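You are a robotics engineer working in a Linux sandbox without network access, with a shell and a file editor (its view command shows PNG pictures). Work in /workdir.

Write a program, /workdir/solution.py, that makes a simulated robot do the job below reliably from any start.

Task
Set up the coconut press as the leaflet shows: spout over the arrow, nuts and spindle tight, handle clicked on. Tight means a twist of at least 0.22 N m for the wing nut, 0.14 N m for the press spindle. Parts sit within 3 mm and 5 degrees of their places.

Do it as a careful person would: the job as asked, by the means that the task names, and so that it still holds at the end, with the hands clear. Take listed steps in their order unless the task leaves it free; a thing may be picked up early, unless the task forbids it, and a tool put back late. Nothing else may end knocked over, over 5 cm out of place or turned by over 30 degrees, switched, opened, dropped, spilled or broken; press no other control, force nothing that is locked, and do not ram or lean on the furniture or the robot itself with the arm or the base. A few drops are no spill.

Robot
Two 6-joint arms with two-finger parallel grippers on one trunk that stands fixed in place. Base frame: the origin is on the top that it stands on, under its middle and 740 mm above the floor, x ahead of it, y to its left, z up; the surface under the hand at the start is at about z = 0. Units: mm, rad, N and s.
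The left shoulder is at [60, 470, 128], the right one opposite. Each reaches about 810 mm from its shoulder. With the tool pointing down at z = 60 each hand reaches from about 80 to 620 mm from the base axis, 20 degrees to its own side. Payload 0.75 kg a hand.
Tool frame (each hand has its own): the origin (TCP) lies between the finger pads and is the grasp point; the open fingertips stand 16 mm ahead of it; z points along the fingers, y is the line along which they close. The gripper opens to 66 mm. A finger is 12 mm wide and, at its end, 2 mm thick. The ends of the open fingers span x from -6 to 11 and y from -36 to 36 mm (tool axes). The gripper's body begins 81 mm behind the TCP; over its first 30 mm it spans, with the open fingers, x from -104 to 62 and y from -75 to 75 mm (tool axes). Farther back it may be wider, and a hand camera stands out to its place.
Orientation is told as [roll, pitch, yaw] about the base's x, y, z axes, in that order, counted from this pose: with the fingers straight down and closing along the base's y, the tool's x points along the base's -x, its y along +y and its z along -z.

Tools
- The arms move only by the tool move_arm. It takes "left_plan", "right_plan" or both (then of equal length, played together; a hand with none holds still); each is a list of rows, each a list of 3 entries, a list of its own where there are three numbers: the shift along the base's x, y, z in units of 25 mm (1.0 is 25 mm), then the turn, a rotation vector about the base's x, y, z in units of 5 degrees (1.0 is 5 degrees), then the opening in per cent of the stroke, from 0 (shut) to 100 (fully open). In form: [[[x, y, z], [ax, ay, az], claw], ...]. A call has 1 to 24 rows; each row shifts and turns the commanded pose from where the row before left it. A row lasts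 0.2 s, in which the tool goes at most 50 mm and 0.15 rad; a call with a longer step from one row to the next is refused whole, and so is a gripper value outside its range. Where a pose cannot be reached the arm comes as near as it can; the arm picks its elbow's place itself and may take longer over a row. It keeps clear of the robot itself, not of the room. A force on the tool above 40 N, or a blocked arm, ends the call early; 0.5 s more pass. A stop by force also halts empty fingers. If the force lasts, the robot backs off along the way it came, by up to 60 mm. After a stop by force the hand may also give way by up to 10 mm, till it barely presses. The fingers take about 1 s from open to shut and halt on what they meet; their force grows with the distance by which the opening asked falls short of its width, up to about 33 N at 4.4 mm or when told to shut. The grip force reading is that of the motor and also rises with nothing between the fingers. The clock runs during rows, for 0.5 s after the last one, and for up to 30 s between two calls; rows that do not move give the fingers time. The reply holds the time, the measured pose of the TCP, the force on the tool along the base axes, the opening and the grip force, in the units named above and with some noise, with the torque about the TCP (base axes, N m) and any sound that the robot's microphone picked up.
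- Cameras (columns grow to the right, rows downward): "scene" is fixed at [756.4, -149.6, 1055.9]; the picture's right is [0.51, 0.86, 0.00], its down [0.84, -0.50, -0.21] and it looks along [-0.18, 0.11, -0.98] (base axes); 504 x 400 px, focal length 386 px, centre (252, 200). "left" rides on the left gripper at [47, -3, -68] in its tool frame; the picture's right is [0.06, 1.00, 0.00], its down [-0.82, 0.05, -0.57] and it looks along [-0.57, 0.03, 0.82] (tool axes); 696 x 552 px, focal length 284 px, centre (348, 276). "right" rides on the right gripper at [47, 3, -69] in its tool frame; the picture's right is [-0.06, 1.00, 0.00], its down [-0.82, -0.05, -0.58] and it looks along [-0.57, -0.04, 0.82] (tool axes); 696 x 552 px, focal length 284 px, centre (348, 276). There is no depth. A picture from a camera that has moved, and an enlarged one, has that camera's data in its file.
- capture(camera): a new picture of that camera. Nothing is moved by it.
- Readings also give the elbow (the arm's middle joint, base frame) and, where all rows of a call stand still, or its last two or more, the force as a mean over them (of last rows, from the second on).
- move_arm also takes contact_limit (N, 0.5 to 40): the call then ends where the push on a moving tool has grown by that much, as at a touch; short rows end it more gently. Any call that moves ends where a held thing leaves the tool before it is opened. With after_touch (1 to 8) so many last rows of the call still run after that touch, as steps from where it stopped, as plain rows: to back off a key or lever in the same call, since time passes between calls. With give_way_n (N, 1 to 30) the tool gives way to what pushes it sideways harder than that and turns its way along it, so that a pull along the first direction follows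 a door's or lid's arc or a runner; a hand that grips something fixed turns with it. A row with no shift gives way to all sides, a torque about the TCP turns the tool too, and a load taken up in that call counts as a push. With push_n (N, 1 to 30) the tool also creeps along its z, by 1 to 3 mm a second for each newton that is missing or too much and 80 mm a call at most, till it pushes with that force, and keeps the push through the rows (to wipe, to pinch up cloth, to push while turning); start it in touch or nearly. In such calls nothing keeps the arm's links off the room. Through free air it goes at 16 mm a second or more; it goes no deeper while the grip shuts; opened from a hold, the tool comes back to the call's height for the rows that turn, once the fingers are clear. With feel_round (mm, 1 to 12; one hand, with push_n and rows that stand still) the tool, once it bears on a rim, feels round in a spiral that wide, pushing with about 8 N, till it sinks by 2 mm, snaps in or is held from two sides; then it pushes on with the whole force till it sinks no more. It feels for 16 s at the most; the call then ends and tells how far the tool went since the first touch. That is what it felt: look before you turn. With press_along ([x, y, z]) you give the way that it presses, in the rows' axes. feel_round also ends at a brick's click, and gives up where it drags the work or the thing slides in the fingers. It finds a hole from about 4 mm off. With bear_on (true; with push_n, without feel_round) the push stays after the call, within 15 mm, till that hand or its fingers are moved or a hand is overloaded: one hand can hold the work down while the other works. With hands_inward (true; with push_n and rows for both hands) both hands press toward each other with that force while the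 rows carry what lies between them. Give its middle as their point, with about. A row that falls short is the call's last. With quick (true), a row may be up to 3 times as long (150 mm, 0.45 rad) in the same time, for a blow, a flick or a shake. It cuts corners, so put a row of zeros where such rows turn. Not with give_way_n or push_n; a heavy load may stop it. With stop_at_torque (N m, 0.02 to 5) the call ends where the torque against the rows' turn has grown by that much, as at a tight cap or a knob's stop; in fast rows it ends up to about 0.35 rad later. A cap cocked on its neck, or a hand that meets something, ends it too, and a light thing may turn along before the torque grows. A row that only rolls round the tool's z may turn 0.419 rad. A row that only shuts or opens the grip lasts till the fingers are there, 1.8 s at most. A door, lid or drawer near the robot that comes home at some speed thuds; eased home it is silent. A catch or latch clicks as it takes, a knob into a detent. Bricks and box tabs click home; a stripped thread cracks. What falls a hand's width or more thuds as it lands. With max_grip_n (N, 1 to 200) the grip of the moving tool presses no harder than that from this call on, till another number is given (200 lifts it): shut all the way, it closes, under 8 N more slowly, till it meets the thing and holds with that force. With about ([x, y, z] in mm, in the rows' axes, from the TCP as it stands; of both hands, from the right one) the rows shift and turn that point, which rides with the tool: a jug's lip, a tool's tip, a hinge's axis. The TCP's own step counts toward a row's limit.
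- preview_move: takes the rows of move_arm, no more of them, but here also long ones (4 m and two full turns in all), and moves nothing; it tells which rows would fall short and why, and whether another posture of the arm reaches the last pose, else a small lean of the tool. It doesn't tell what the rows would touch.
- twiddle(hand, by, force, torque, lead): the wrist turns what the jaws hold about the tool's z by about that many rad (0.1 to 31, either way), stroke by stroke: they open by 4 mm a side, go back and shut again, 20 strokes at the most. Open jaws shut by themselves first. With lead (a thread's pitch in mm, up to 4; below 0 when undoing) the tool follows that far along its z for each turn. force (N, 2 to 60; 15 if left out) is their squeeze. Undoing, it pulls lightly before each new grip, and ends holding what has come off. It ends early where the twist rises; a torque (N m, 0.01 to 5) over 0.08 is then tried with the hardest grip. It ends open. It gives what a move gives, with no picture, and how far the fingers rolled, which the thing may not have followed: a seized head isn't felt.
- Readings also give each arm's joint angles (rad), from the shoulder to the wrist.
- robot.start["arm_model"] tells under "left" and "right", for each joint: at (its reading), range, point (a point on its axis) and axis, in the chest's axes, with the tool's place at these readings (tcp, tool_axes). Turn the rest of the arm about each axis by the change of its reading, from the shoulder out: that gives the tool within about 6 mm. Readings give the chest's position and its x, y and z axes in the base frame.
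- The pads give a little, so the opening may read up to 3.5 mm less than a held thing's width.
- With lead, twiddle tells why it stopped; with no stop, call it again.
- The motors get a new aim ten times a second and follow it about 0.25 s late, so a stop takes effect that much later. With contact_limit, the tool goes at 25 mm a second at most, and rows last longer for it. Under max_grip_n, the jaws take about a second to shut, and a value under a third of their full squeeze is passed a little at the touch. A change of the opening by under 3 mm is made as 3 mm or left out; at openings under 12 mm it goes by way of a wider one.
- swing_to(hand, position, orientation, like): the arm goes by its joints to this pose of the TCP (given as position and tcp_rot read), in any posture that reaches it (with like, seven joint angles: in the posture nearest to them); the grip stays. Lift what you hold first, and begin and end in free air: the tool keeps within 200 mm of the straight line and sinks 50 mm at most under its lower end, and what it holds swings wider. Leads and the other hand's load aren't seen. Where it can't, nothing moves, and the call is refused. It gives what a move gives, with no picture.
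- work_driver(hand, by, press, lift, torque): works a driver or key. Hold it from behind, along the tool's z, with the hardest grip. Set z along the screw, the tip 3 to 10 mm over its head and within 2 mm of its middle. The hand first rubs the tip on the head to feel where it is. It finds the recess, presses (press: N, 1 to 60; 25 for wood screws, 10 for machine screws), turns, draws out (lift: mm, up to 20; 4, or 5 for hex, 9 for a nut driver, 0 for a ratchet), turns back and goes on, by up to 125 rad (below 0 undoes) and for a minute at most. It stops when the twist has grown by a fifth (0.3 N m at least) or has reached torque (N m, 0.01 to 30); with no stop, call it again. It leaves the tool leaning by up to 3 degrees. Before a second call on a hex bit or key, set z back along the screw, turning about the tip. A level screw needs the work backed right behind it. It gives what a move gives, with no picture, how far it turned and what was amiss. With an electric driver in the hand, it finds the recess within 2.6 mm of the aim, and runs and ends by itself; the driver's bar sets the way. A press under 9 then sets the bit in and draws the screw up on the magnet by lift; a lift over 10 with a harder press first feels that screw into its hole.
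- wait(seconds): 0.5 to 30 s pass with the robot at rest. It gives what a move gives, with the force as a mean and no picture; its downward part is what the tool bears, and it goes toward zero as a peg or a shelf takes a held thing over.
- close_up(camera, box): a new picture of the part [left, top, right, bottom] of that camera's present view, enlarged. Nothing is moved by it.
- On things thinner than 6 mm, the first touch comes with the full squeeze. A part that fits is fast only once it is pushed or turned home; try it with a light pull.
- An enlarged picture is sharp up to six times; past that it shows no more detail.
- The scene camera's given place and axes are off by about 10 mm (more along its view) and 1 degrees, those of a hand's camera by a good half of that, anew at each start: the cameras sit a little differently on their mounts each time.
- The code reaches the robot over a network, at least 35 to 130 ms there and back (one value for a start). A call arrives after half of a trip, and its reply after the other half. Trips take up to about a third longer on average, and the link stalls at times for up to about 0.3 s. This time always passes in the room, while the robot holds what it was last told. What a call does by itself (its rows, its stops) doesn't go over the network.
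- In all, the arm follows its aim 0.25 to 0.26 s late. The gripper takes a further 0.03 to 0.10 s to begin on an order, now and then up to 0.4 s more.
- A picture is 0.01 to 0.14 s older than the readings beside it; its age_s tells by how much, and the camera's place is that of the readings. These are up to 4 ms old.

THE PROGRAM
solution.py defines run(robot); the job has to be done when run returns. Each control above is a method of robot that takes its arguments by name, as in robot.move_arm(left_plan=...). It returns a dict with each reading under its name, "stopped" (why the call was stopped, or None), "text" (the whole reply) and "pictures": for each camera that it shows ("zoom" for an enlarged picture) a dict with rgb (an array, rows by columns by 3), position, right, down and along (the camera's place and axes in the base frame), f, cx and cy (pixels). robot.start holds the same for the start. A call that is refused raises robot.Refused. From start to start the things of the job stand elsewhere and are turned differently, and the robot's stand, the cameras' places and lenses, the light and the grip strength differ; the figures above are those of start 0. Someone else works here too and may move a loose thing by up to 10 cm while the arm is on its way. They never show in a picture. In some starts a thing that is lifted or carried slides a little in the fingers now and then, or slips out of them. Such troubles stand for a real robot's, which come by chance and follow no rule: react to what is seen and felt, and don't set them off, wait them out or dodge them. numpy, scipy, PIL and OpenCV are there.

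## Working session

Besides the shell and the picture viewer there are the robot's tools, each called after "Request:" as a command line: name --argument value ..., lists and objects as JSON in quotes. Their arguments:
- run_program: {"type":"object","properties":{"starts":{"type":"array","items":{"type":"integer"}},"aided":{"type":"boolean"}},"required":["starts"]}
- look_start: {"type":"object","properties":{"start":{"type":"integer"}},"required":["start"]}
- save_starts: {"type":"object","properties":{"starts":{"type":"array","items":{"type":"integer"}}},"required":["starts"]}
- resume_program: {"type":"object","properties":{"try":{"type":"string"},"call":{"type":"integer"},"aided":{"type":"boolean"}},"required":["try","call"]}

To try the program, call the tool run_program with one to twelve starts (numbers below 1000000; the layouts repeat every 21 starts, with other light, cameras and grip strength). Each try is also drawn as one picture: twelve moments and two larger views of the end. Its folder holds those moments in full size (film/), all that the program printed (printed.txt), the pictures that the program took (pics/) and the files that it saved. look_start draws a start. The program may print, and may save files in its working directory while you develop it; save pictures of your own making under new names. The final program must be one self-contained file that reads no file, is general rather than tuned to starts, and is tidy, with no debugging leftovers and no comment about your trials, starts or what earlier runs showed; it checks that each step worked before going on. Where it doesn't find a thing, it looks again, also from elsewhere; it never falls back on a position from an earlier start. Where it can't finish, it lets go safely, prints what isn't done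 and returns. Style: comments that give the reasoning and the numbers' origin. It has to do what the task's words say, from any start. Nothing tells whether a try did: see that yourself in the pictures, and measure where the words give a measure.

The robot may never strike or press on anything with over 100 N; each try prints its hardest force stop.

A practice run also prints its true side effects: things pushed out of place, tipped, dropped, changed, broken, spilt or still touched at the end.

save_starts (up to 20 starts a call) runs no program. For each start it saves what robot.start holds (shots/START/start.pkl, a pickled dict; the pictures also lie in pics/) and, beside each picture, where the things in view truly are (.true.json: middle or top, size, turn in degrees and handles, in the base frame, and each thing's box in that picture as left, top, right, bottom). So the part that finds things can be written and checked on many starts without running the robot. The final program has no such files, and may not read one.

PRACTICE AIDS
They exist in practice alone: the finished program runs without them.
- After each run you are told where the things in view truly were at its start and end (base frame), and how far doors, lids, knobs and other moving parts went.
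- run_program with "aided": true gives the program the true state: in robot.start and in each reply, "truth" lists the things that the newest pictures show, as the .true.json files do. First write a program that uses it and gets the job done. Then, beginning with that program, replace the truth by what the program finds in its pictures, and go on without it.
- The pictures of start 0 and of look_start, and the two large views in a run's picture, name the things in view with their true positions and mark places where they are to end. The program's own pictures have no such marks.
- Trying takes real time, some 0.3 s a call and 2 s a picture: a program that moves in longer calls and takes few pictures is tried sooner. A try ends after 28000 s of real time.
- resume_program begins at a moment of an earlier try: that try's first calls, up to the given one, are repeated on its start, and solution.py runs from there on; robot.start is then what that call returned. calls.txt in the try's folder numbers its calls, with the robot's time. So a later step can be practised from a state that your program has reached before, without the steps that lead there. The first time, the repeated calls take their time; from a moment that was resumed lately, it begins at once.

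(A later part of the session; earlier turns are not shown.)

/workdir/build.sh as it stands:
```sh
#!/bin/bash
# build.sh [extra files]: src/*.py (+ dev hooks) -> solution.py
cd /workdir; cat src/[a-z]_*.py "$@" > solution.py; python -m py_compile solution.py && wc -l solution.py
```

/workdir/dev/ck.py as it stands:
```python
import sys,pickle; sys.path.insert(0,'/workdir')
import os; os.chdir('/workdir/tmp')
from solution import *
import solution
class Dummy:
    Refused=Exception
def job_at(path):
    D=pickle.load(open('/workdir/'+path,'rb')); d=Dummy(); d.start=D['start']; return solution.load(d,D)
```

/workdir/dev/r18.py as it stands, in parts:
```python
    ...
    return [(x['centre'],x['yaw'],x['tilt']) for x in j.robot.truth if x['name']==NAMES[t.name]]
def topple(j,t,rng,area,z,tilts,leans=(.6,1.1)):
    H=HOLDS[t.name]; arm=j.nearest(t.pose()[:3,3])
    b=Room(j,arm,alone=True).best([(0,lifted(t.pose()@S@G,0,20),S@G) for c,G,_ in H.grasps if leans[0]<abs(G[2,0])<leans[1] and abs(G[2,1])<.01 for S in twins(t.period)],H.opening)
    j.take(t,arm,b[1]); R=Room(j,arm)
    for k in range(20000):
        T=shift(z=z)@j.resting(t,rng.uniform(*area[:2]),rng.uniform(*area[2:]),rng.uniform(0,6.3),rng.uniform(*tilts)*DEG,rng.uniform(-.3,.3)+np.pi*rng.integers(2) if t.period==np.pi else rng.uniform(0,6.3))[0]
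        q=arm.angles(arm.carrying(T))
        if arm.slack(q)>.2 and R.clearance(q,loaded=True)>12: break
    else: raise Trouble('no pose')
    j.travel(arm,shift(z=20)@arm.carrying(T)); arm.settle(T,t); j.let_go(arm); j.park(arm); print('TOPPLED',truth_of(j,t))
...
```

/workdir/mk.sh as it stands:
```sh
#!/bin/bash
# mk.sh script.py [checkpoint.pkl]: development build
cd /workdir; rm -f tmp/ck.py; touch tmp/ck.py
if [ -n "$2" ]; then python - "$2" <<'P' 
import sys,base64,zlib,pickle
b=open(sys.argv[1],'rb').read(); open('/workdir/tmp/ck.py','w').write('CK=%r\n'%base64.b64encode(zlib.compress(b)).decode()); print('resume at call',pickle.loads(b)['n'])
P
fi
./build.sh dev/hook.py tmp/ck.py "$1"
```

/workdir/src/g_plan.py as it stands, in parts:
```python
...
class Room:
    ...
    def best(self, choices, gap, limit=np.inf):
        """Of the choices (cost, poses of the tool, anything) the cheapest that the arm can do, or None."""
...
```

```bash
cd /workdir && cat src/i_press.py src/g_plan.py
```

```text
# ---------------------------------------------------------------- the press

# The pitches were counted in close-ups. A wing nut looks the same after half a turn, the
# spindle's square after a quarter, so each stroke ends as the last one began.
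NUT_THREAD = Thread(1.25, .22, np.pi, 17, (17, 60 * DEG, 24))  # the fingers' edges push the wings, like a fork
SPINDLE_THREAD = Thread(3., .14, np.pi / 2, 64, (85.5, 0, 0))  # the pads clamp the square


class Job(Handler):
    def workplace(self):
        """Where both hands reach the press: as near to the leaflet as it goes.

        Midway between the shoulders neither hand stands upright over the spindle; 25 mm to one
        side one nearly does. The left side is better, since the rack is there.
        """
        leaflet = self.leaflet.pose()
        others = [thing for thing in self.things if thing.found and thing not in (self.base, self.leaflet)]
        places = []
        for y in range(-40, 60, 5):
            T = leaflet @ shift((y - leaflet[1, 3]) / leaflet[1, 0], -80)
            T = shift(*T[:2, 3]) @ spin(2, yaw_of(self.base.pose()) + wrap(yaw_of(T) - yaw_of(self.base.pose()), np.pi))
            room = min(apart(self.base.shape, T, thing.shape, thing.pose()) for thing in others)
            places.append((min(abs(T[1, 3] - 25), abs(T[1, 3] + 25) + 20) + 10 * max(10 - room, 0), T))
        return min(places, key=lambda place: place[0])[1]

    def post_grasp(self, arm, goal):
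        """A grasp low on the arm's post, in the base's frame, that works from here to the goal.

        A post that is dragged along the pads creeps, at worst out of the tips, so a pad should push it.
        """
        x = POST_X * np.sign(self.base.pose()[1, 0] * arm.links.shoulder[1])
        here, there = Room(self, arm), Room(self, arm, {self.base: goal})
        grasps = [((z - 45) / 30 + abs(lean - 45) / 40, shift(x, 0, z) @ pointing(yaw * DEG, lean * DEG) @ shift(-3))
                  for z in (45, 55, 65, 75, 85) for lean in (20, 30, 40, 50, 60) for yaw in range(0, 360, 15)]
        drag, choices = -unit((inv(self.base.pose()) @ goal)[:2, 3]), []
        for cost, G in grasps:
            outward = unit(G[:2, 2]) @ drag
            choices.append((cost + 2 * abs(outward) + 3 * max(outward, 0) + there.strain([goal @ G]),
                            [self.base.pose() @ G @ shift(z=z) for z in (0, -30, -60)], G))
        choices = [c for c in choices if c[0] < np.inf and there.clearance(arm.angles(goal @ c[2]), 40) > 7]
        best = here.best(choices, 40)
        if not best:
            raise Trouble(f'the {arm.side} hand cannot get at its post')
        return best[1]

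    def together(self, aims):
        """Plays one aim for each arm at the same time."""
        n = max(len(arm.dense([aim], 12.)) for arm, aim in zip(self.arms, aims))
        reply = self.robot.move_arm(**{arm.side + '_plan': arm.rows(np.linspace(arm.aim, aim, n + 1)[1:])
                                       for arm, aim in zip(self.arms, aims)})
        for arm in self.arms:
            arm.take_reply(reply)
        if reply['stopped']:
            raise Trouble(f"the arms were {reply['stopped']}")

    def slide_base(self, goal):
        """Each hand pulls at its post, the harder the farther it is behind."""
        start = self.base.pose()
        grasps = [inv(start) @ arm.pose() for arm in self.arms]
        n = 1 + int(norm((goal - start)[:3, 3]) / 15)
        pulls = [5 * unit((goal - start)[:3, 3]) for _ in self.arms]  # it slides at about 15 N in all
        for k in range(1, n + 4):
            wanted = [between(start, goal, min(k / n, 1)) @ G for G in grasps]
            self.together([arm.lead([arm.angles(T)])[0] + arm.give(pull)
                           for arm, T, pull in zip(self.arms, wanted, pulls)])
            behind = np.array([(T - arm.pose())[:3, 3] * (1, 1, 0) for arm, T in zip(self.arms, wanted)])
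            # The posts keep their distance, so an error in it must not make the arms fight.
            across = unit((wanted[0] - wanted[1])[:3, 3] * (1, 1, 0))
            behind -= np.outer((behind - behind.mean(0)) @ across, across)
            if k >= n and max(norm(behind, axis=1)) < 4:
                break
            for pull, way in zip(pulls, behind):
                pull += np.clip(.15 * way, -2, 2)
        self.together([arm.links.q + arm.sag for arm in self.arms])
        left, right = (apply(arm.pose() @ inv(G), (G[0, 3], 0, 0)) for arm, G in zip(self.arms, grasps))
        across = (left - right) * np.sign(grasps[0][0, 3])
        self.base.put(None, shift(*(left + right)[:2] / 2) @ spin(2, np.arctan2(across[1], across[0])),
                      spread(.05, 3., 5., .1))

    def fetch_base(self):
        """Slides the base to where the hands can work on it from above."""
        base = self.base
        if not base.found:
            self.find(base)
        goal = self.workplace()
        if norm((goal - base.pose())[:3, 3]) < 12:
            return
        grasps = [self.post_grasp(arm, goal) for arm in self.arms]
        try:
            for arm, G in zip(self.arms, grasps):
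                arm.grip(40)
                self.travel(arm, base.pose() @ G @ shift(z=-60))
            for arm, G in zip(self.arms, grasps):
                if not self.look(arm, base):
                    raise Trouble('the base is not where it was')
                arm.line(base.pose() @ G)
                arm.settle(base.pose() @ G, within=(2., 2., 1.5, 3.))
            for arm in self.arms:
                arm.grip(0)
                if abs(arm.gap - 14) > 3:
                    raise Trouble(f'the {arm.side} hand missed its post')
            self.slide_base(goal)
            for arm in self.arms:
                arm.grip(40)
                arm.line(arm.pose() @ shift(z=-60))
            if not any([self.look(arm, base) for arm in self.arms]):
                raise Trouble('the base is not where it was pulled to')
        except Trouble:
            base.found = False
            raise
        self.park(*self.arms)

    def upright(self, arm, thing, z, depth=8., stroke=0., turn=0.):
        """The most upright tool pose on the thing's axis that the arm reaches, closing at turn from its x.

        The height z lies depth mm behind the fingers' ends, and the wrist is rolled back for a stroke.
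        """
        point = apply(thing.pose(), (0, 0, z))
        away = spin(2, np.arctan2(*(point - arm.links.shoulder)[1::-1]))
        for lean in np.arange(0, 30) * DEG:
            poses = [shift(*point) @ away @ spin(1, -lean) @ inv(away) @ S
                     @ pointing(yaw_of(thing.pose()) + np.pi / 2 + turn) @ shift(z=depth - 16)
                     for S in twins(thing.period)]
            T = min(poses, key=lambda T: (arm.angles(T)[5] + stroke / 2 + .3) % (2 * np.pi))
            if arm.slack(arm.angles(T)) > .08:
                return T
        raise Trouble(f'the {arm.side} hand cannot get over the {thing.name}')

    def see_seated(self, camera, thing, doubt=spread(1., 4., .5, 1.)):
        """Sees how the thing stands against its seat; doubt: how it may have moved since the last look."""
        thing.loosen(doubt)
        picture = self.shoot(camera, thing.skin(), 25)
        self.observe_turn(camera, picture, thing)
        if not self.observe(camera, picture, thing, moved=spread(4., 15., 3., 3.)):
            thing.found = False
            raise Trouble(f'the {thing.name} is not where it was put')
        self.observe_turn(camera, picture, thing)
        for mark in thing.seat.marks:
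            self.observe(camera, picture, mark, least=.5)

    def centre(self, bundle):
        """The bundle bounces aside as it lands; shut fingertips on its top drag it back to the middle."""
        seat = bundle.seat
        top = shift(*apply(seat.pose(), (0, 0, BUNDLE_HIGH)))
        poses = [(abs(lean - 20) / 40, top @ pointing(yaw * DEG, lean * DEG) @ shift(-11, 0, -17.5))
                 for yaw in range(0, 360, 15) for lean in (10, 20, 30)]
        for arm in sorted(self.arms, key=lambda arm: norm((arm.pose() - top)[:3, 3])):
            best = Room(self, arm, {bundle: None}, alone=True).best([(c, lifted(T, 0, 45), T) for c, T in poses], 0)
            if best:
                break
        else:
            raise Trouble('neither hand gets into the basket')
        self.park(self.other(arm))
        self.travel(arm, shift(z=45) @ best[1])
        for attempt in range(8):
            arm.grip(OPEN)
            # Only its top shows, which tells little of its tilt and height; a flat foot settles these.
            bundle.put(seat.parent, seat.place, spread(.1, 1., 3., .3))
            if not self.look(arm, bundle, *seat.marks, margin=25, least=.3):
                bundle.found = False
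                raise Trouble('the bundle does not lie in the basket')
            way = ((seat.pose() + self.basket.pose()) / 2 - bundle.pose())[:3, 3] * (1, 1, 0)
            if norm(way) < .8 + .12 * attempt or attempt == 7:
                return
            arm.grip(0)
            # Dragged by its middle it would tip, so the fingers come down 11 mm behind that.
            arm.drag(shift(*-way - 11 * unit(way)) @ best[1], way)
            arm.line(shift(z=45) @ arm.pose(), 8., free=False)

    def tighten(self, arm, thing, thread, drag):
        """Turns on in small steps till the twist is there. False if it isn't within a third of a turn.

        The reading holds the wrist's friction (drag), which wanders by up to 0.07 N m; hence 0.12 are
        added. A weak grip may be forced open before that; the bare twist then has to do.
        """
        z, turn, gap = thread.lock
        T = self.upright(arm, thing, z, stroke=2., turn=turn) @ shift(-3)
        arm.line(T, 8.)
        arm.settle(T, within=(1.5, 3., 1., 1.2))
        arm.grip(gap)
        gaps, twists = [arm.gap], []
        for _ in range(40):
            arm.roll(.05)
            gaps.append(arm.gap)
            twists.append(arm.twist - drag)
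            if max(twists) > thread.tight + (.03 if arm.gap > min(gaps) + 1.5 else .12):
                arm.relax()
                return True
        return False

    def screw(self, thing):
        """Runs the thing down, stroke by stroke, till it binds on its seat, and tightens it."""
        seat, thread, width, drags = thing.seat, thing.seat.thread, HOLDS[thing.name].width, [.1]
        arm = self.nearest(thing.pose()[:3, 3])
        self.park(self.other(arm))
        arm.grip(width + 9, max_grip_n=200)
        self.travel(arm, arm.raised(self.upright(arm, thing, thread.grip, stroke=thread.stroke) @ shift(z=-30), 0))
        arm.anchor()
        bound = False
        for stroke in range(int(seat.release / thread.pitch * 2 * np.pi / thread.stroke) + 8):
            if stroke < 2 or stroke % 4 == 0 or bound:
                self.see_seated(arm.camera, thing)
            low = seat.miss(thing)[3] < 2  # any higher, it is the fingers that bind
            if bound and low:
                tight = self.tighten(arm, thing, thread, np.median(drags))
                arm.grip(width + 9)
                self.see_seated(arm.camera, thing)
                if tight:
                    return self.back_off(arm)
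            T = self.upright(arm, thing, thread.grip, stroke=thread.stroke)
            if stroke == 0 or bound:
                arm.line(T, 8.)
            arm.settle(T, within=(1.5, 3., 1.2, 1.5))
            arm.grip(width - 8)
            if abs(arm.gap - width) > 4:
                raise Trouble(f'the fingers missed the {thing.name}')
            if seat.miss(thing)[3] > seat.release - 1:  # a light push starts the thread
                arm.play([arm.links.q + arm.sag + arm.give(-4 * UP)])
            start = arm.links.q[5]
            bound = not arm.roll(thread.stroke / 2 - arm.aim[5], .25, stop_at_torque=.6 * thread.tight if low else .18)
            drags += [] if bound else [arm.twist]
            turned = arm.links.q[5] - start
            thing.move(spin(2, -turned) @ shift(z=-thread.pitch * turned / (2 * np.pi)))
            arm.grip(width + 9, then=() if bound else arm.rolled(-thread.stroke))
        raise Trouble(f'the {thing.name} does not come tight')

    def click(self, thing):
        """Presses the handle home with a fingertip either side of the square, till the snap is heard."""
        def fast():
            sounds = self.left.sounds, self.right.sounds
            return sum(s.count('snap') - s.count('pop') for s in sounds) > 0

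        arm = self.nearest(thing.pose()[:3, 3])
        if not fast():
            self.park(self.other(arm))
            arm.grip(18)
            self.travel(arm, arm.raised(self.upright(arm, thing, 16, 0) @ shift(z=-25), 0))
            self.see_seated(arm.camera, thing)
            T = self.upright(arm, thing, 20, 0) @ shift(-4)
            arm.line(T, 8.)
            arm.settle(T, within=(2., 3., 1., 1.5))
            for force in (20, 25, 30):  # push fits take up to 25 N
                if not fast():
                    arm.press(force, 24)
            self.back_off(arm)
        if not fast():
            raise Trouble('the handle did not click')

    def sits(self, thing):
        """Whether the thing is in its seat, with a margin on the task's 3 mm and 5 degrees.

        What is screwed or clicked on only has to stand on its thread or square. The bundle shows
        poorly in the basket's shade; the plate's height tells later that it lies flat.
        """
        seat = thing.seat
        tilt, yaw, offset, height = seat.miss(thing)
        if thing is self.bundle:
            return tilt < 15 and offset < 7 and height < 10
        if seat.thread or thing is self.handle:
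            return tilt < 8 and abs(yaw) < 4 and offset < 3 and -4 < height < seat.release + 2.5
        return tilt < 3 and abs(yaw) < 3.5 and offset < 2.4 and abs(height) < 2.2

    def seated(self, thing):
        """Like sits; but a thing that is there and seems not to sit first gets a look from the best side."""
        place = thing.pose()[:3, 3]
        if thing.at_seat(place) and not self.sits(thing):
            arm = self.nearest(place)
            self.park(self.other(arm))
            if self.watch(arm, thing, thing.seat.marks):
                self.see_seated(arm.camera, thing)
        return self.sits(thing)

    def mount(self, thing):
        if not thing.found:
            self.find(thing)
        if not self.seated(thing):
            arm = self.bring(thing)
            if thing is not self.bundle:
                self.see_seated(arm.camera, thing, spread(0, 0, 0, 0))
            if not self.seated(thing):
                raise Trouble(f'the {thing.name} does not sit right')
        thing.hand_to(thing.seat.parent)
        if thing is self.bundle:
            self.centre(thing)
        elif thing.seat.thread:
            self.screw(thing)
        elif thing is self.handle:
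            self.click(thing)

    def check(self):
        """Sees that the spout and the handle, which a knock could still shift, are in place, and takes the hands clear."""
        for thing in (self.pan, self.handle):
            self.park(*self.arms)
            self.scene.loosen(spread(.1, .1, 2., 2.))  # the base may have crept since that camera saw it
            self.see_seated(self.scene, thing, spread(.5, 1., .5, .5))
            if not self.seated(thing):
                raise Trouble(f'the {thing.name} has left its place')
        self.park(*self.arms)

    def seats(self, arrow):
        """Each part with its seat, as the leaflet shows it; the sizes are those of the shapes."""
        base, pan, basket, beam, spindle = self.base, self.pan, self.basket, self.beam, self.spindle
        floor = BASE_TOP + PAN_FLOOR
        studs = [shift(side * POST_X * np.sign(base.pose()[1, 0]), 0, SHOULDER_Z + BEAM_HIGH) for side in (-1, 1)]
        return [
            (pan, Seat([base], shift(z=BASE_TOP) @ spin(2, arrow), 2 * np.pi, 4.8, 150, (1., 1., .6))),
            (basket, Seat([base, pan], shift(z=floor), 0, 5.5, 148, (1., 10., .6))),
            (self.bundle, Seat([base, basket, pan], shift(z=floor), 0, 70, 148, (2., 10., .8), 37, 'drop')),
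            (self.plate, Seat([base, basket, pan], shift(z=floor + BUNDLE_HIGH), 0, 15, 95, (1., 10., .5))),
            (beam, Seat([base], shift(z=SHOULDER_Z), np.pi, 27, 42, (.7, .3, .5), way='feel')),
            # A nut sinks 1.2 mm onto the stud's tip before its thread takes.
            *[(nut, Seat([base, beam], stud, 0, 9, 24, (1., 10., .7), 7.8, thread=NUT_THREAD))
              for nut, stud in zip(self.nuts, studs)],
            (spindle, Seat([beam, base], shift(z=-18.5), 0, 42.5, 52, (1., 10., .7), 11.5, thread=SPINDLE_THREAD)),
            # The handle's catch bears it 2 mm over the collar.
            (self.handle, Seat([spindle, beam], shift(z=74), np.pi / 2, 14, 26, (1., 1.5, .7), 2))]

    def persist(self, step, *arguments):
        """Does a step, and after a mishap tries again."""
        for attempt in range(5):
            try:
                if attempt:
                    self.recover()
                return step(*arguments)
            except (Trouble, self.robot.Refused) as trouble:
                print(f'Mishap: {trouble}.')
                last = trouble
        raise Trouble(last)

    def prepare(self):
        """Finds all things, calibrates the arms, fetches the base and gives each part its seat."""
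        self.persist(self.survey)
        for arm in self.arms:
            self.persist(self.calibrate, arm)
        for thing in self.things:
            if not thing.found:
                self.persist(self.find, thing)
        self.persist(self.fetch_base)
        for thing, seat in self.seats(self.persist(self.arrow_turn)):
            thing.seat = seat

    def give_up(self):
        try:
            self.persist(self.recover)
        except Trouble:
            print('The hands could not be taken clear.')
            for arm in self.arms:
                arm.grip(OPEN)


def run(robot):
    job = Job(robot)
    left = [job.pan, job.basket, job.bundle, job.plate, job.beam, *job.nuts, job.spindle, job.handle]
    try:
        job.prepare()
        while left:
            job.persist(job.mount, left[0])
            left.pop(0)
        job.persist(job.check)
        print('The press is set up.')
    except Trouble as trouble:
        print(f"Gave up: {trouble}. Not done: {', '.join([thing.name for thing in left] + ['the last check'])}.")
        job.give_up()
# ---------------------------------------------------------------- planning

class Room:
    """What one arm has to keep clear of."""

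    def __init__(self, bench, arm, moved=None, alone=False):
        """moved: other poses for some things, None for those that are gone. alone: the other arm will give way."""
        poses = {thing: thing.pose() for thing in bench.things if thing.found and thing is not arm.held}
        self.arm, self.solids = arm, [(t.shape, T) for t, T in (poses | (moved or {})).items() if T is not None]
        if not alone:
            self.solids += [solid for other in bench.arms if other is not arm for solid in other.solids()]
        # A plan keeps some 4 mm of reach and of room in hand for how the thing comes to sit in the fingers.
        self.least_slack, self.least_room = (.07, 3.) if arm.held else (.15, 7.)

    def distance(self, shape, T):
        return min(apart(shape, T, *solid) for solid in self.solids)

    def clearance(self, q, gap=None, loaded=False):
        """The room round the arm. The fingers are known best, so they get 6 mm for free; the links lose 5."""
        solids = self.arm.solids(q, gap)
        if loaded:
            solids.append((self.arm.held.shape, solids[0][1] @ self.arm.held.place))
        return min(min(self.distance(shape, T), apply(T, shape.skin)[:, 2].min()) + bonus
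                   for (shape, T), bonus in zip(solids, (6, 0, -5, -5, 6)))

    def strain(self, poses):
        """A cost for being near the end of the reach or of a joint in these poses; inf beyond them."""
        angles = [self.arm.angles(T) for T in poses]
        slack = min(self.arm.slack(q) for q in angles)
        return 3 * max(.5 - slack, 0) + .1 * abs(angles[0][5]) if slack > self.least_slack else np.inf

    def best(self, choices, gap, limit=np.inf):
        """Of the choices (cost, poses of the tool, anything) the cheapest that the arm can do, or None."""
        ranked = sorted(((cost + self.strain(poses), k) for k, (cost, poses, _) in enumerate(choices)))
        best = None
        for cost, k in ranked:
            if cost >= limit:
                break
            room = np.inf
            for T in choices[k][1]:
                room = min(room, self.clearance(self.arm.angles(T), gap)) if room > self.least_room else room
            cost += .1 * max(15 - room, 0)
            if room > self.least_room and cost < limit:
                limit, best = cost, (cost, choices[k][2])
        return best

    def route(self, goal):
        """Up, across and down to the goal, as low as leaves 22 mm: three paths of readings."""
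        arm, start, routes = self.arm, self.arm.pose(), []
        loaded = arm.held is not None
        ends = [(T[:3, 3], self.clearance(arm.angles(T), loaded=loaded)) for T in (start, goal)]
        for z in range(int(min(start[2, 3], goal[2, 3])), 380, 25):
            a, b = (T if z <= T[2, 3] else arm.raised(T, z) for T in (start, goal))
            qa, qb = arm.angles(a), arm.angles(b)
            legs = [arm.straight(a), list(np.linspace(qa, qb, 2 + int(np.abs(qb - qa).max() / .06))[1:]),
                    arm.straight(goal, b)]
            if min(arm.slack(q) for q in legs[0][1:] + legs[1] + legs[2]) < -.05:
                continue
            spare = np.inf
            for q in legs[0] + legs[1] + legs[2]:
                at = arm.pose_at(q)[:3, 3]
                # Near its ends the way can't have more room than they have.
                wanted = min(22., *(room - 2 + .1 * norm(at - p) for p, room in ends))
                spare = min(spare, self.clearance(q, loaded=loaded) - wanted)
                if spare < -12:
                    break
            routes.append((spare, legs))
            if spare >= 0:
                break
        spare, legs = max(routes, key=lambda r: r[0], default=(-np.inf, None))
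        if spare < -12:
            raise Trouble(f'the {arm.side} arm finds no free way')
        return legs


class Hold:
    """The ways to grip a thing.

    point: what comes between the pads, depth mm behind the fingers' ends. width: the thing's
    thickness there. play: how much wider the fingers come. closing: the turns about the point's
    vertical, with 0 for closing along y. round_by: the turns of all that about the thing's axis.
    Each grasp has a cost and the tool's pose on the thing as it is taken and as it is carried.
    """

    def __init__(self, point, depth, width, play, closing=(0,), round_by=(0,), leans=(-20, 40), sideways=(0,),
                 force=200):
        def grasp(a, b, lean, side):
            # The lower finger keeps its height, and the pads' middle lies 3 mm along the tool's x.
            return (spin(2, a * DEG) @ shift(*point) @ shift(z=width / 3 * abs(side * DEG)) @ spin(2, b * DEG)
                    @ spin(0, side * DEG) @ pointing(0, lean * DEG) @ shift(-3, 0, depth - 16))

        self.width, self.opening, self.force = width, min(width + play, OPEN), force
        # A lean to the side costs most: the pads meet the faces askew and tip the thing till they lie flat.
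        self.grasps = sorted(
            ((abs(lean) / (40 if lean > 0 else 25) + abs(side) / 6, grasp(a, b, lean, side), grasp(a, b, lean, 0))
             for a in round_by for b in closing for lean in range(leans[0], leans[1] + 1, 10 if round_by[1:] else 5)
             for side in {*sideways, *np.negative(sideways)}), key=lambda g: g[0])


HOLDS = {
    'pan': Hold((50.7, 0, 19), 7, 2.7, 15, (90, -90), [a for a in range(0, 360, 15) if abs(a - 270) > 20],
                sideways=(0, 5, 10)),
    'basket': Hold((34.5, 0, 61), 9, 3, 15, (90, -90), leans=(-40, 50), sideways=(0, 5, 10)),
    # Soft food keeps a dent from about 7 N on.
    'bundle': Hold((0, 0, 45), 5, 57, 15, leans=(0, 60), force=5),
    'plate': Hold((0, 0, 26), 10, 22.2, 18, leans=(0, 50)),
    'beam': Hold((0, 0, 11), 6, 30, 16, sideways=(0, 4, 8, 12, 16)),
    'wing nut': Hold((0, 0, 17), 8, 38, 14, (90,), leans=(-50, 60)),  # by the ends of its wings
    'spindle': Hold((0, 0, 66), 7, 31.5, 16, round_by=(0, 30, 60), leans=(-50, 60)),  # its collar has 12 lobes
    'handle': Hold((0, 0, 10), 5, 24, 16),
}
# The wings of a fallen nut touch the table, so the fingers stop short of them and feel their way down.
FALLEN_NUT = Hold((0, 0, 15), -3, 38, 14, (90,), leans=(70, 140), sideways=(0, 8, 16))


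def twins(period):
    """The turns about its z that leave a thing as it is."""
    return [spin(2, a) for a in np.arange(0, 2 * np.pi - .01, period or 15 * DEG)]


def lifted(T, *heights):
    return [shift(z=z) @ T for z in heights]


class Thread:
    """pitch in mm, tight in N m. To run it down the fingers grip at the height grip.

    lock: the height, turn and gap at which they bear on it without relying on friction.
    """

    def __init__(self, pitch, tight, stroke, grip, lock):
        self.pitch, self.tight, self.stroke, self.grip, self.lock = pitch, tight, stroke, grip, lock


class Seat:
    """A thing's place, in the frame of the first of the marks: the things that show where it is.

    Heights count from the final one. mouth: where the thing enters. rise: where it is clear of the
    posts. release: where the fingers let go. within: the tilt, yaw (deg) and offset (mm) that still
    enter. way: 'slide' it in, 'feel' for the hole, or 'drop' it the last bit.
    """

    def __init__(self, marks, place, period, mouth, rise, within, release=0., way='slide', thread=None):
        self.marks, self.place, self.period, self.mouth, self.rise = marks, place, period, mouth, rise
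        self.within, self.release, self.way, self.thread = (*within, 1.5), release, way, thread
        self.parent = marks[0] if marks else None

    def pose(self):
        return self.parent.pose() @ self.place if self.parent else self.place

    def goals(self):
        return [self.pose() @ S for S in twins(self.period)]

    def miss(self, thing):
        """How the thing stands against its place: tilt and yaw (deg), offset of its middle and height (mm)."""
        T = inv(self.pose()) @ thing.pose()
        middle = apply(T, (0, 0, thing.shape.bounds[1][2] / 2))
        return tilt_of(T) / DEG, wrap(yaw_of(T), self.period) / DEG if self.period else 0., norm(middle[:2]), T[2, 3]


def lift_of(thing, T):
    """How far a thing is lifted straight from the pose T."""
    if thing.at_seat(T[:3, 3]):
        return thing.seat.rise - (T - thing.seat.pose())[2, 3]
    return SPINDLE_SUNK + 11 if thing.name == 'spindle' else 20


def plan_transfer(bench, thing, start, seat):
    """The arm, the grasp and its number with which to take the thing from the pose start to the seat, or None."""
    hold, limit, plan = HOLDS[thing.name], np.inf, None
    for arm in bench.arms:
        here, there = Room(bench, arm, {thing: start}, alone=True), Room(bench, arm, {thing: None}, alone=True)
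        for number, (cost, taken, carried) in enumerate(hold.grasps):
            if cost >= limit:
                break
            cost += .5 * thing.grasps_tried.count((arm.side, number))  # what failed once may fail again
            takes = [(cost, lifted(start @ S @ taken, 0, lift_of(thing, start)), S @ taken) for S in twins(thing.period)]
            puts = [(0., lifted(goal @ carried, seat.release, seat.rise), None) for goal in seat.goals()]
            least = min(there.strain(poses) for _, poses, _ in puts)
            take = least < np.inf and here.best(takes, hold.opening, limit - least)
            put = take and there.best(puts, hold.width + 10, limit - take[0])
            if put:
                limit, plan = take[0] + put[0], (arm, take[1], number)
    return plan


def free_places(bench, thing, near):
    """Seats on the table, the board or the rack with room all round the thing, the nearest first."""
    if thing is bench.spindle:  # it would not stand on its nose
        yield Seat([bench.rack], shift(60, 60, RACK_TOP - SPINDLE_SUNK), 0, SPINDLE_SUNK, 35, (1., 10., .6))
        return
    others = [t for t in bench.things if t.found and t is not thing]
    grid = [(x, y) for x in range(300, 541, 40) for y in range(-440, 441, 40)]
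    for x, y in sorted(grid, key=lambda spot: norm(spot - near)):
        T = bench.resting(thing, x, y, np.pi / 2)[0]
        on = [slab for slab in (bench.board, bench.rack)
              if (np.abs(apply(inv(slab.pose()) @ T, thing.shape.skin)[:, :2]) < (125, 145)).all()]
        if all(apart(thing.shape, T, t.shape, t.pose()) > (15 if t in (bench.board, bench.rack) else 30)
               for t in others if t not in on):
            yield Seat([], T, thing.period, 0, 25, (2., 10., 4.))


def plan_stopover(bench, thing):
    """Where no single grip serves both ends: a place on the way, with the plan to get there."""
    near = (thing.pose()[:2, 3] + 2 * thing.seat.pose()[:2, 3]) / 3
    for place in itertools.islice(free_places(bench, thing, near), 25):
        plan = plan_transfer(bench, thing, thing.pose(), place)
        if plan and plan_transfer(bench, thing, place.pose(), thing.seat):
            return place, plan
    thing.found = False  # it may not have been the thing at all
    raise Trouble(f'the {thing.name} is out of reach')
```

```bash
cd /workdir && cat src/e_arm.py dev/hook.py dev/r0.py summ.sh
```

```text
# ---------------------------------------------------------------- the arms

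OPEN = 65.9
# How far each joint's aim has to lead before friction lets it move; from sweeps in small steps.
FRICTION = np.array([6.5, 14., 5., 3., 3., 7.]) * 1e-3
# The joints' stiffness in N mm per rad; from how far the tool gives under a known push.
STIFFNESS = np.array([45., 265., 227., 10., 37., 10.]) * 1e3
# What the joint offsets don't explain of the tool's true pose; it changes along the way.
STRAY = spread(.2, .2, .7, .7)


def reading(reply, side):
    axes = Rotation.from_euler('xyz', reply[side + '_tcp_rot']).as_matrix() @ np.diag([-1., 1., -1.])
    return frame(axes, reply[side + '_position'])


class Camera(Body):
    def __init__(self, known, name, parent, place, covariance, picture):
        super().__init__(known, parent, place, covariance)
        self.name, self.nominal, self.wide = name, place, picture


class Arm:
    """Moves the true tool, as the filter knows it, against friction and sag."""

    def __init__(self, robot, side, known):
        self.robot, self.side, start = robot, side, robot.start
        self.stand = Body(known, None, np.eye(4), spread(.25, .25, 5., 4.))
        self.links = Linkage(known, self.stand, start['arm_model'][side], np.array(start['chest position']))
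        self.tool = Body(known, self.links, np.eye(4), STRAY)
        picture = Picture(start['pictures'][side])
        self.camera = Camera(known, side, self.tool, inv(reading(start, side)) @ picture.read,
                             spread(.4, .4, 4., 6.), picture)
        self.held, self.claw, self.sounds = None, 100., ''
        self.take_reply(start)
        self.sag = np.array([0., -.018, -.011, 0., -.002, 0.])  # a first guess, which every free move mends
        self.aim = self.links.q + self.sag

    def take_pose(self, T):
        step = numbers(inv(self.links.tool(self.links.q)) @ T)
        self.links.q = self.links.angles(T)
        way = norm(step[3:]) + 200 * norm(step[:3])
        if way > .5:
            keep = np.exp(-way / 250)
            self.tool.place = motion(keep * numbers(self.tool.place))
            # The second term is the step of the joints' encoders.
            self.tool.loosen((1 - keep ** 2) * STRAY + spread(.04, .04, .25, .25), keep)

    def take_reply(self, reply):
        self.take_pose(reading(reply, self.side))
        self.gap, self.force = reply[self.side + '_finger_gap'], np.array(reply[self.side + '_ft_force'])
        self.twist = -np.array(reply[self.side + '_torque']) @ self.links.tool(self.links.q)[:3, 2]
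        self.stopped = reply.get('stopped')
        self.sounds += str(reply.get('heard', ''))

    def pose(self):
        return self.tool.pose()

    def angles(self, T):
        """The readings at which the true tool stands at T."""
        return self.links.angles(inv(self.stand.pose()) @ T @ inv(self.tool.place)) - self.links.offsets

    def pose_at(self, q):
        return self.stand.pose() @ self.links.tool(q + self.links.offsets) @ self.tool.place

    def carrying(self, T):
        """The tool's pose that brings the held thing to T."""
        return T @ inv(self.held.place)

    def slack(self, q):
        """The least that any joint has left, in rad, to its limit, a straight elbow or a straight wrist."""
        low, high = self.links.limits.T
        return min((q - low).min(), (high - q).min(), q[2] - .2, q[4] - .25)

    def raised(self, T, z):
        """The pose T lifted to at least the height z, and drawn toward the shoulder till it is in reach."""
        T = shift(z=max(z - T[2, 3], 0)) @ T
        wrist = apply(T, (0, 0, -self.links.lengths[2])) - apply(self.stand.pose(), self.links.shoulder)
        over = norm(wrist[:2]) - np.sqrt(max((self.links.lengths[:2].sum() - 10) ** 2 - wrist[2] ** 2, 0))
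        return shift(*-unit(wrist[:2]) * max(over, 0)) @ T

    def rows(self, aims):
        rows = []
        for aim in aims:
            A, B = self.links.tool(self.aim), self.links.tool(aim)
            turn = A[:3, :3] @ numbers(inv(A) @ B)[:3]
            rows.append([((B - A)[:3, 3] / 25).tolist(), (turn / (5 * DEG)).tolist(), self.claw])
            self.aim = aim
        return rows

    def dense(self, aims, pace):
        """The aims with more between them, so that no row is longer than pace mm or 0.14 rad."""
        dense = []
        for a, b in zip([self.aim, *aims], aims):
            n = 1
            while True:
                path = np.linspace(a, b, n + 1)
                tools = [self.links.tool(q) for q in path]
                steps = np.array([numbers(inv(A) @ B) for A, B in zip(tools, tools[1:])])
                over = max(norm(steps[:, 3:], axis=1).max() / pace, norm(steps[:, :3], axis=1).max() / .14)
                if over <= 1:
                    break
                n = max(n + 1, int(n * over))
            dense += list(path[1:])
        return dense

    def play(self, aims, pace=30., **options):
        return self.send(self.dense(aims, pace), **options)

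    def send(self, aims, **options):
        """Sends a row for each aim. True if all of them ran."""
        for k in range(0, len(aims), 24):
            reply = self.robot.move_arm(**{self.side + '_plan': self.rows(aims[k:k + 24])}, **options)
            self.take_reply(reply)
            if self.stopped or 'out of reach' in reply['text'] or 'push_n' in options:
                self.anchor()
            if self.stopped:
                return False
        return True

    def lead(self, path):
        """The aims that make the joints follow a path of readings."""
        path = np.array(path)
        rate = np.diff(path, axis=0, prepend=[self.links.q]) * len(path)
        return path + self.sag + FRICTION * np.clip(rate / .002, -1, 1)

    def give(self, force):
        """How far the aims have to lie beyond the readings for the tool to press with this force."""
        return self.links.twists().T @ np.r_[np.cross(self.pose()[:3, 3], force), force] / STIFFNESS

    def follow(self, path, pace=30., free=True):
        """Goes through a path of readings. In free air the miss at the end mends the sag."""
        aims = self.lead(path)
        if not self.play(aims, pace):
            raise Trouble(f'the {self.side} arm was {self.stopped}')
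        if free:
            driven = np.abs(aims[-1] - path[-1] - self.sag) > .9 * FRICTION
            self.sag += driven * np.clip(.7 * (path[-1] - self.links.q), -.02, .02)

    def straight(self, goal, start=None):
        start = self.pose() if start is None else start
        step = numbers(inv(start) @ goal)
        n = 1 + int(max(norm(step[3:]) / 15, norm(step[:3]) / .1))
        return [self.angles(between(start, goal, k / n)) for k in range(1, n + 1)]

    def line(self, goal, pace=15., free=True):
        self.follow(self.straight(goal), pace, free)

    def settle(self, goal, body=None, within=(1., 1.5, 1., 2.), tries=8):
        """Brings the tool, or a body that it holds, to the goal. within: tilt, yaw (deg), level, height (mm).

        A joint that moves lands about 0.002 rad off, so each step moves only those joints that
        gain more than that; for the last millimetre these are mostly the wrist's.
        """
        body, scale = body or self.tool, np.sqrt(np.diag(spread(*within)))
        for attempt in range(tries + 1):
            at = body.pose()
            miss = np.r_[at[:3, :3] @ numbers(inv(at) @ goal)[:3], (goal - at)[:3, 3]] / scale
            worst = max(norm(miss[:2]), abs(miss[2]), norm(miss[3:5]), abs(miss[5]))
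            if worst <= 1 or attempt == tries:
                return worst <= 1
            J = adjoint(shift(*-at[:3, 3])) @ self.links.twists() / scale[:, None]
            steps = []
            for choice in range(1, 64):
                moving = (choice >> np.arange(6)) % 2
                step = np.linalg.lstsq(J * moving, miss, rcond=None)[0] * moving
                steps.append((norm(J @ step - miss) ** 2 + norm(J * moving * .002) ** 2, step))
            step = min(steps, key=lambda s: s[0])[1]
            self.follow([self.links.q + step / max(np.abs(step).max() / .15, 1)])

    def anchor(self):
        """Aims at where the arm stands. Rows only add to the aim, and a stop leaves it unknown."""
        self.aim = self.links.q + self.sag
        T = self.links.tool(self.aim)
        orientation = Rotation.from_matrix(T[:3, :3] @ np.diag([-1., 1., -1.])).as_euler('xyz')
        try:
            reply = self.robot.swing_to(hand=self.side, position=T[:3, 3].tolist(), orientation=orientation.tolist())
            self.take_reply(reply | {'stopped': self.stopped})
        except self.robot.Refused:
            self.aim = self.links.q.copy()  # what the robot says it aims at after a stop

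    def press(self, force, rows, along=-UP, **options):
        """Has the robot press for so many rows."""
        self.send([self.aim] * rows, push_n=force, press_along=along.tolist(), **options)

    def drag(self, T, way):
        """Comes down to touch at T and moves on by way. With the aim 4 mm too low, it presses with about 3 N."""
        self.line(shift(z=16) @ T, 8.)
        for z in (16, 5, 1.5):
            self.settle(shift(z=z) @ T, within=(2., 3., 2., 1.))
        start, lead = self.pose(), (T[2, 3] - 4 - self.pose()[2, 3]) * UP
        for _ in range(16):
            self.line(shift(*lead) @ start, 3., free=False)
            miss = (way + (start - self.pose())[:3, 3]) * (1, 1, 0)
            if miss @ unit(way) < .4:
                break
            lead += .6 * miss + .5 * unit(way)
        self.relax()

    def rolled(self, angle, step=.4):
        """The aims that turn the last joint alone, by step for each row."""
        return list(self.aim + np.outer(np.linspace(0, angle, 2 + int(abs(angle) / step))[1:], np.eye(6)[5]))

    def roll(self, angle, step=.4, **options):
        return self.send(self.rolled(angle, step), **options)

    def relax(self):
        """Takes the load off the tool, so that it doesn't spring when the fingers open."""
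        self.play([self.links.q + self.sag])

    def grip(self, gap, then=(), **options):
        """Opens or shuts the fingers, and then goes through these aims."""
        self.claw = float(np.clip(100 * gap / OPEN, 0, 100))
        self.send([self.aim, *then], **options)

    def solids(self, q=None, gap=None):
        """The fingers, the hand and the two links with their poses."""
        q = self.links.q if q is None else q
        frames = [self.stand.pose() @ F for F in self.links.frames(q + self.links.offsets)]
        fingers, T = finger_shape(round(self.gap if gap is None else gap, 1)), frames[-1] @ self.tool.place
        return [(fingers, T), (HAND, T), (LINK, frames[1]), (LINK, frames[2])]


def pointing(yaw, lean=0.):
    """A tool pose at the origin: fingers down and turned by yaw, their tips leaning ahead by lean.

    The lean is about the line along which they close, so the pads stay upright; the hand's
    camera is on the low side.
    """
    return spin(2, yaw) @ spin(1, np.pi - lean)



# ======== development hooks
import pickle, os, time, base64, zlib, traceback
np.set_printoptions(precision=1,suppress=True,linewidth=200)
NAMES=dict(base='coconut press base',leaflet='coconut press leaflet',board='press parts board',rack='press parts rack',pan='drip pan',basket='pierced basket',plate='pressing plate',bundle='grated coconut bundle',beam='cross beam',handle='red press handle',spindle='press spindle'); NAMES['wing nut']='wing nut'
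OFF=dict(pan=(0,-14.5,13),leaflet=(0,96.5,133),base=(0,0,80),board=(0,0,5),rack=(0,0,14.5),basket=(0,0,35),plate=(0,0,18),bundle=(0,0,27.5),beam=(0,0,12),handle=(0,0,8),spindle=(0,0,44)); OFF['wing nut']=(0,0,11)
class Proxy:
    def __init__(s,r,n=0): s.r=r; s.n=n; s.start=r.start; s.Refused=r.Refused; s.truth=r.start.get('truth'); s.trace=open('trace.txt','w')
    def __getattr__(s,name):
        def call(**kw):
            o=getattr(s.r,name)(**kw); s.n+=1
            if 'left_position' in o: s.last=o
            if o.get('truth'): s.truth=o['truth']
            if o.get('stopped'): print(f'   [{s.n}] STOPPED',o['stopped'][:170])
            if 'out of reach' in o.get('text',''): print(f'   [{s.n}] OUT OF REACH')
            t=o.get('text','')
            for line in t.split('\n'):
                if 'sound' in line.lower() or 'heard' in line.lower() or 'microphone' in line.lower(): print(f'   [{s.n}]',line[:160])
            if name=='move_arm':
                for h in('left','right'):
                    if h+'_plan' in kw: s.trace.write(f"{s.n} {h} rows {len(kw[h+'_plan'])} p {np.array(o[h+'_position'])} f {np.array(o[h+'_ft_force'])} tq {o[h+'_torque']} gap {o[h+'_finger_gap']} {o[h+'_finger_force']}\n")
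                s.trace.flush()
            return o
        return call
def terr(job,thing):
    l=[t for t in job.robot.truth or [] if t['name']==NAMES[thing.name]]
    if not l: return ''
    c=apply(thing.pose(),OFF[thing.name]); t=min(l,key=lambda t:norm(c-t['centre']))
    return f" err {c-t['centre']} yaw {wrap(yaw_of(thing.pose())-t['yaw']*DEG,thing.period)/DEG if thing.period else 0:.1f} tilt {tilt_of(thing.pose())/DEG:.1f}/{t['tilt']}"
def dump(job,name):
    M=job.known.members; ix=lambda m:None if m is None else [k for k,x in enumerate(M) if x is m][0]
    D=dict(n=job.robot.n,start=job.start0,cov=job.known.covariance,members=[dict(parent=ix(m.parent),**{k:v for k,v in vars(m).items() if k not in('known','parent','shape','wide','slot','seat')}) for m in M],
           arms=[dict(held=ix(a.held),**{k:v for k,v in vars(a).items() if k in('claw','sag','aim','gap','force','twist','sounds')}) for a in job.arms],extra={k:v for k,v in vars(job).items() if isinstance(v,(int,float,str,np.ndarray))})
    pickle.dump(D,open(f'ck_{name}.pkl','wb')); print(f"== {name} done at call {job.robot.n}, sim {job.robot.last['time']:.0f}s real {time.time()-T0:.0f}s",flush=True)
def load(robot,D):
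    class R: start=D['start']
    job=Job(R); job.start0=D['start']; job.robot=Proxy(robot,globals().get('AT') or D['n']); M=job.known.members; job.known.covariance=D['cov']
    for m,d in zip(M,D['members']):
        vars(m).update(d); m.parent=None if d['parent'] is None else M[d['parent']]
    for a,d in zip(job.arms,D['arms']):
        vars(a).update(d); a.held=None if d['held'] is None else M[d['held']]; a.robot=job.robot
    vars(job).update(D['extra'])
    if hasattr(job,'arrow'):
        for t,s in job.seats(job.arrow): t.seat=s
    return job
_shoot=Bench.shoot
def shoot(self,camera,*a,**k):
    p=_shoot(self,camera,*a,**k); p.n=self.robot.n; p.im=p.rgb[:,:,::-1].copy()
    if KEEP:
        M=self.known.members
        pickle.dump(dict(rgb=cv2.imencode('.png',p.rgb)[1],f=p.f,centre=p.centre,read=p.read,cam=camera.name,campose=camera.pose(),things=[(t.name,t.found,t.pose(),self.known.doubt(t,camera)) for t in self.things],arms=[(x.pose(),x.gap,x.links.q) for x in self.arms],truth=self.robot.truth),open(f'p{p.n:04d}.pkl','wb'))
    return p
Bench.shoot=shoot
def _dots(im,uv,col):
    for u in uv: cv2.circle(im,(int(round(u[0]*16)),int(round(u[1]*16))),14,col,-1,cv2.LINE_AA,4)
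_find=Matcher.find
def find(self,*a,**k):
    global LAST; LAST=_find(self,*a,**k); return LAST
Matcher.find=find
_observe=Bench.observe
def observe(self,camera,picture,thing,*a,**k):
    ex=inv(camera.pose())@thing.pose(); m=self.matcher(camera,picture,thing)
    ok=_observe(self,camera,picture,thing,*a,**k); x=numbers(inv(ex)@LAST[1]); uv=m.visible(LAST[1],7)[1]
    if not(ok and LAST[0]>.55 and norm(x[3:])<1.5 and not VERBOSE): print(f'   [{picture.n}] {camera.name} sees {thing.name} {LAST[0]:.2f} n{len(uv)} {"" if ok else "NO "}moved {x[:3]/DEG} {x[3:]}'+terr(self,thing))
    _dots(picture.im,uv,(0,255,0) if ok else (0,0,255)); cv2.imwrite(f'o{picture.n:04d}.jpg',picture.im); return ok
Bench.observe=observe
_search=Bench.search
def search(self,thing,*a,**k):
    ok=_search(self,thing,*a,**k)
    if not ok or VERBOSE: print('   search',thing.name,ok,thing.pose()[:3,3],terr(self,thing) if ok else '')
    return ok
Bench.search=search
def wrap_method(cls,name,before=None,after=None):
    f=getattr(cls,name)
    def g(self,*a,**k):
        if before: before(self,*a,**k)
        r=f(self,*a,**k)
        if after: after(self,r,*a,**k)
        return r
    setattr(cls,name,g)
SEAT=None
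def fm(seat,t): return 'tilt %.1f yaw %.1f off %.1f h %.1f'%seat.miss(t)+f' xy {(inv(seat.pose())@t.pose())[:2,3]}'
def tmiss(j,t):
    l=[x for x in j.robot.truth or [] if x['name']==NAMES[t.name]]; b=[x for x in j.robot.truth or [] if x['name']==NAMES['base']]
    if not l or not b: return ''
    x=min(l,key=lambda x:norm(t.pose()[:3,3]-x['centre'])); return f" TRUE rel {np.subtract(x['centre'],b[0]['centre'])+(0,0,80)} yaw {x['yaw']-b[0]['yaw']} tilt {x['tilt']}"
def _lower(j,arm,seat):
    global SEAT; SEAT=seat
    if not seat.marks: print('   to free place',seat.pose()[:3,3])
wrap_method(Handler,'lower',_lower)
def _take(j,t,arm,G,**k):
    global SEAT; SEAT=None; print(f'[{j.robot.n}] take {t.name} {arm.side} lean {np.arctan2(-G[2,0],-G[2,2])/DEG:.0f}/{np.arcsin(G[2,1])/DEG:.0f} at {t.pose()[:3,3]}')
wrap_method(Handler,'take',_take,lambda j,r,t,arm,G,**k:print('   gap',arm.gap,j.robot.last[arm.side+'_finger_force']))
wrap_method(Handler,'see_held',None,lambda j,r,arm,eye,*a,**k:SEAT and print(f'   [{j.robot.n}] {eye.side[0]} {fm(SEAT,arm.held)} f {arm.force}'))
wrap_method(Job,'see_seated',None,lambda j,r,cam,t,*d:print(f'   [{j.robot.n}] SEATED {t.name} {fm(t.seat,t)}{tmiss(j,t)}'))
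wrap_method(Job,'tighten',lambda j,arm,t,th,drag:print(f'   [{j.robot.n}] tighten drag {drag:.2f}:',end=''),lambda j,r,arm,*a:print(f' -> {r} lean {180-tilt_of(arm.pose())/DEG:.0f}'))
wrap_method(Arm,'roll',None,lambda a,r,angle,*x,**k:print(f' {a.twist:.2f}/{a.gap}',end='') if angle==.05 else (not r or VERBOSE) and print(f'   stroke {r} q5 {a.links.q[5]:.2f} twist {a.twist:.2f} gap {a.gap}'))
wrap_method(Arm,'press',None,lambda a,r,F,*x,**k:print(f'   [{a.robot.n}] pressed {F} {k}'))
wrap_method(Looker,'find',lambda j,t:print(f'[{j.robot.n}] find {t.name}'),lambda j,r,t:print('   found',t.pose()[:3,3],terr(j,t)))
wrap_method(Handler,'recover',lambda j:print(f'[{j.robot.n}] recover'))
wrap_method(Job,'fetch_base',lambda j:print(f'[{j.robot.n}] fetch_base'),lambda j,r:print('   base at',j.base.pose()[:3,3],terr(j,j.base)))
_arrow=Looker.arrow_turn
def arrow_turn(j): j.arrow=float(_arrow(j)); return j.arrow
Looker.arrow_turn=arrow_turn
wrap_method(Arm,'drag',lambda a,T,way:print(f'   drag {way[:2]}'+tmiss(JOB,JOB.bundle)))
wrap_method(Job,'centre',None,lambda j,r,t:print('   centred',fm(t.seat,t),tmiss(j,t)))
def standard(job,upto=99):
    if CK:
        for a in job.arms:
            if not a.held: a.anchor()
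    if not hasattr(job,'arrow'):
        job.prepare(); job.done=0; print('arrow',job.arrow); dump(job,'0prep')
    for k,(thing,seat) in enumerate(job.seats(job.arrow)):
        if k<job.done or k>=upto: continue
        job.persist(job.mount,thing); job.done=k+1; dump(job,f"{k+1}{thing.name.split()[-1]}")
    if upto>=9: job.persist(job.check); print('ALL DONE')
script=standard
KEEP=True; VERBOSE=False; CK=None; T0=time.time()
def run(robot):
    if CK: job=load(robot,pickle.loads(zlib.decompress(base64.b64decode(CK))))
    else:
        job=Job(Proxy(robot)); job.start0={k:v for k,v in robot.start.items() if k!='truth'}
        job.start0['pictures']={c:{**p,'rgb':np.zeros_like(p['rgb'])} for c,p in robot.start['pictures'].items()}
    global JOB; JOB=job
    try: script(job)
    except Exception:
        traceback.print_exc(file=__import__('sys').stdout); dump(job,'fail')
    print(' '*4000)
VERBOSE=False
#!/bin/bash
# short digest of a round
for d in runs/$1_*; do echo "=== $d"; grep -E "ALL DONE|Mishap|Trouble|Error|SEATED (plate|basket)|centred|tighten|heard|STOPPED.*force|OUT OF|== 9|find " $d/printed.txt | sed -E 's/tilt [0-9.]+ yaw 0.0 //; s/ +/ /g; s/(tighten drag [0-9.-]+:).*( [^ ]+ [^ ]+ [^ ]+ ->)/\1 ..\2/' | cut -c1-150; done
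```

```bash
cd /workdir && python - <<'E'
s=open('dev/r18.py').read()
s=s.replace("leans=(.6,1.1)","leans=(.15,1.1)").replace("best([(0,lifted","best([(20*(1-abs(G[2,0])),lifted")
open('dev/r18.py','w').write(s)
E
./mk.sh dev/r18.py runs/043_start22/ck_0prep.pkl
```

```text
resume at call 86
2279 solution.py
```

Request:
resume_program --try "043_start22" --call 86 --aided true

```text
start 22: the program ran to its end; ended at 1042 s after 459 calls; force stops 0; side effects: none; picture: runs/050_start22/film.png
truly, at the start (base frame, mm): coconut press base middle [530.0, 59.0, 80.0], turned 88.0 degrees; drip pan middle [599.0, -180.0, 23.0], turned 90.0 degrees; pierced basket middle [399.0, -335.0, 45.0], turned -38.0 degrees; grated coconut bundle middle [646.0, -292.0, 38.0], turned 78.0 degrees; pressing plate middle [527.0, -306.0, 28.0], turned 15.0 degrees; cross beam middle [656.0, 329.0, 41.0], turned 92.0 degrees; wing nut middle [578.0, 262.0, 40.0], turned 92.0 degrees; wing nut middle [576.0, 336.0, 40.0], turned 92.0 degrees; press spindle middle [493.0, 404.0, 49.0], turned 92.0 degrees; red press handle middle [477.0, 293.0, 37.0], turned 92.0 degrees; coconut press leaflet middle [178.0, 41.0, 133.0], turned 88.0 degrees; press parts board middle [530.0, -235.0, 5.0], turned 90.0 degrees; press parts rack middle [555.0, 346.0, 15.0], turned 92.0 degrees
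truly, at the end (base frame, mm): coconut press base middle [349.0, 27.0, 80.0], turned 88.0 degrees; drip pan middle [599.0, -180.0, 23.0], turned 90.0 degrees; pierced basket middle [399.0, -335.0, 45.0], turned -38.0 degrees; grated coconut bundle middle [646.0, -292.0, 38.0], turned 78.0 degrees; pressing plate middle [527.0, -306.0, 28.0], turned 15.0 degrees; cross beam middle [656.0, 329.0, 41.0], turned 92.0 degrees; wing nut middle [541.0, 287.0, 40.0], turned 177.0 degrees; wing nut middle [418.0, 395.0, 40.0], turned 140.0 degrees; press spindle middle [493.0, 403.0, 49.0], turned 92.0 degrees; red press handle middle [473.0, 295.0, 37.0], turned 92.0 degrees; press parts rack middle [555.0, 346.0, 15.0], turned 92.0 degrees; coconut press leaflet middle [178.0, 41.0, 133.0], turned 88.0 degrees; press parts board middle [530.0, -235.0, 5.0], turned 90.0 degrees
```

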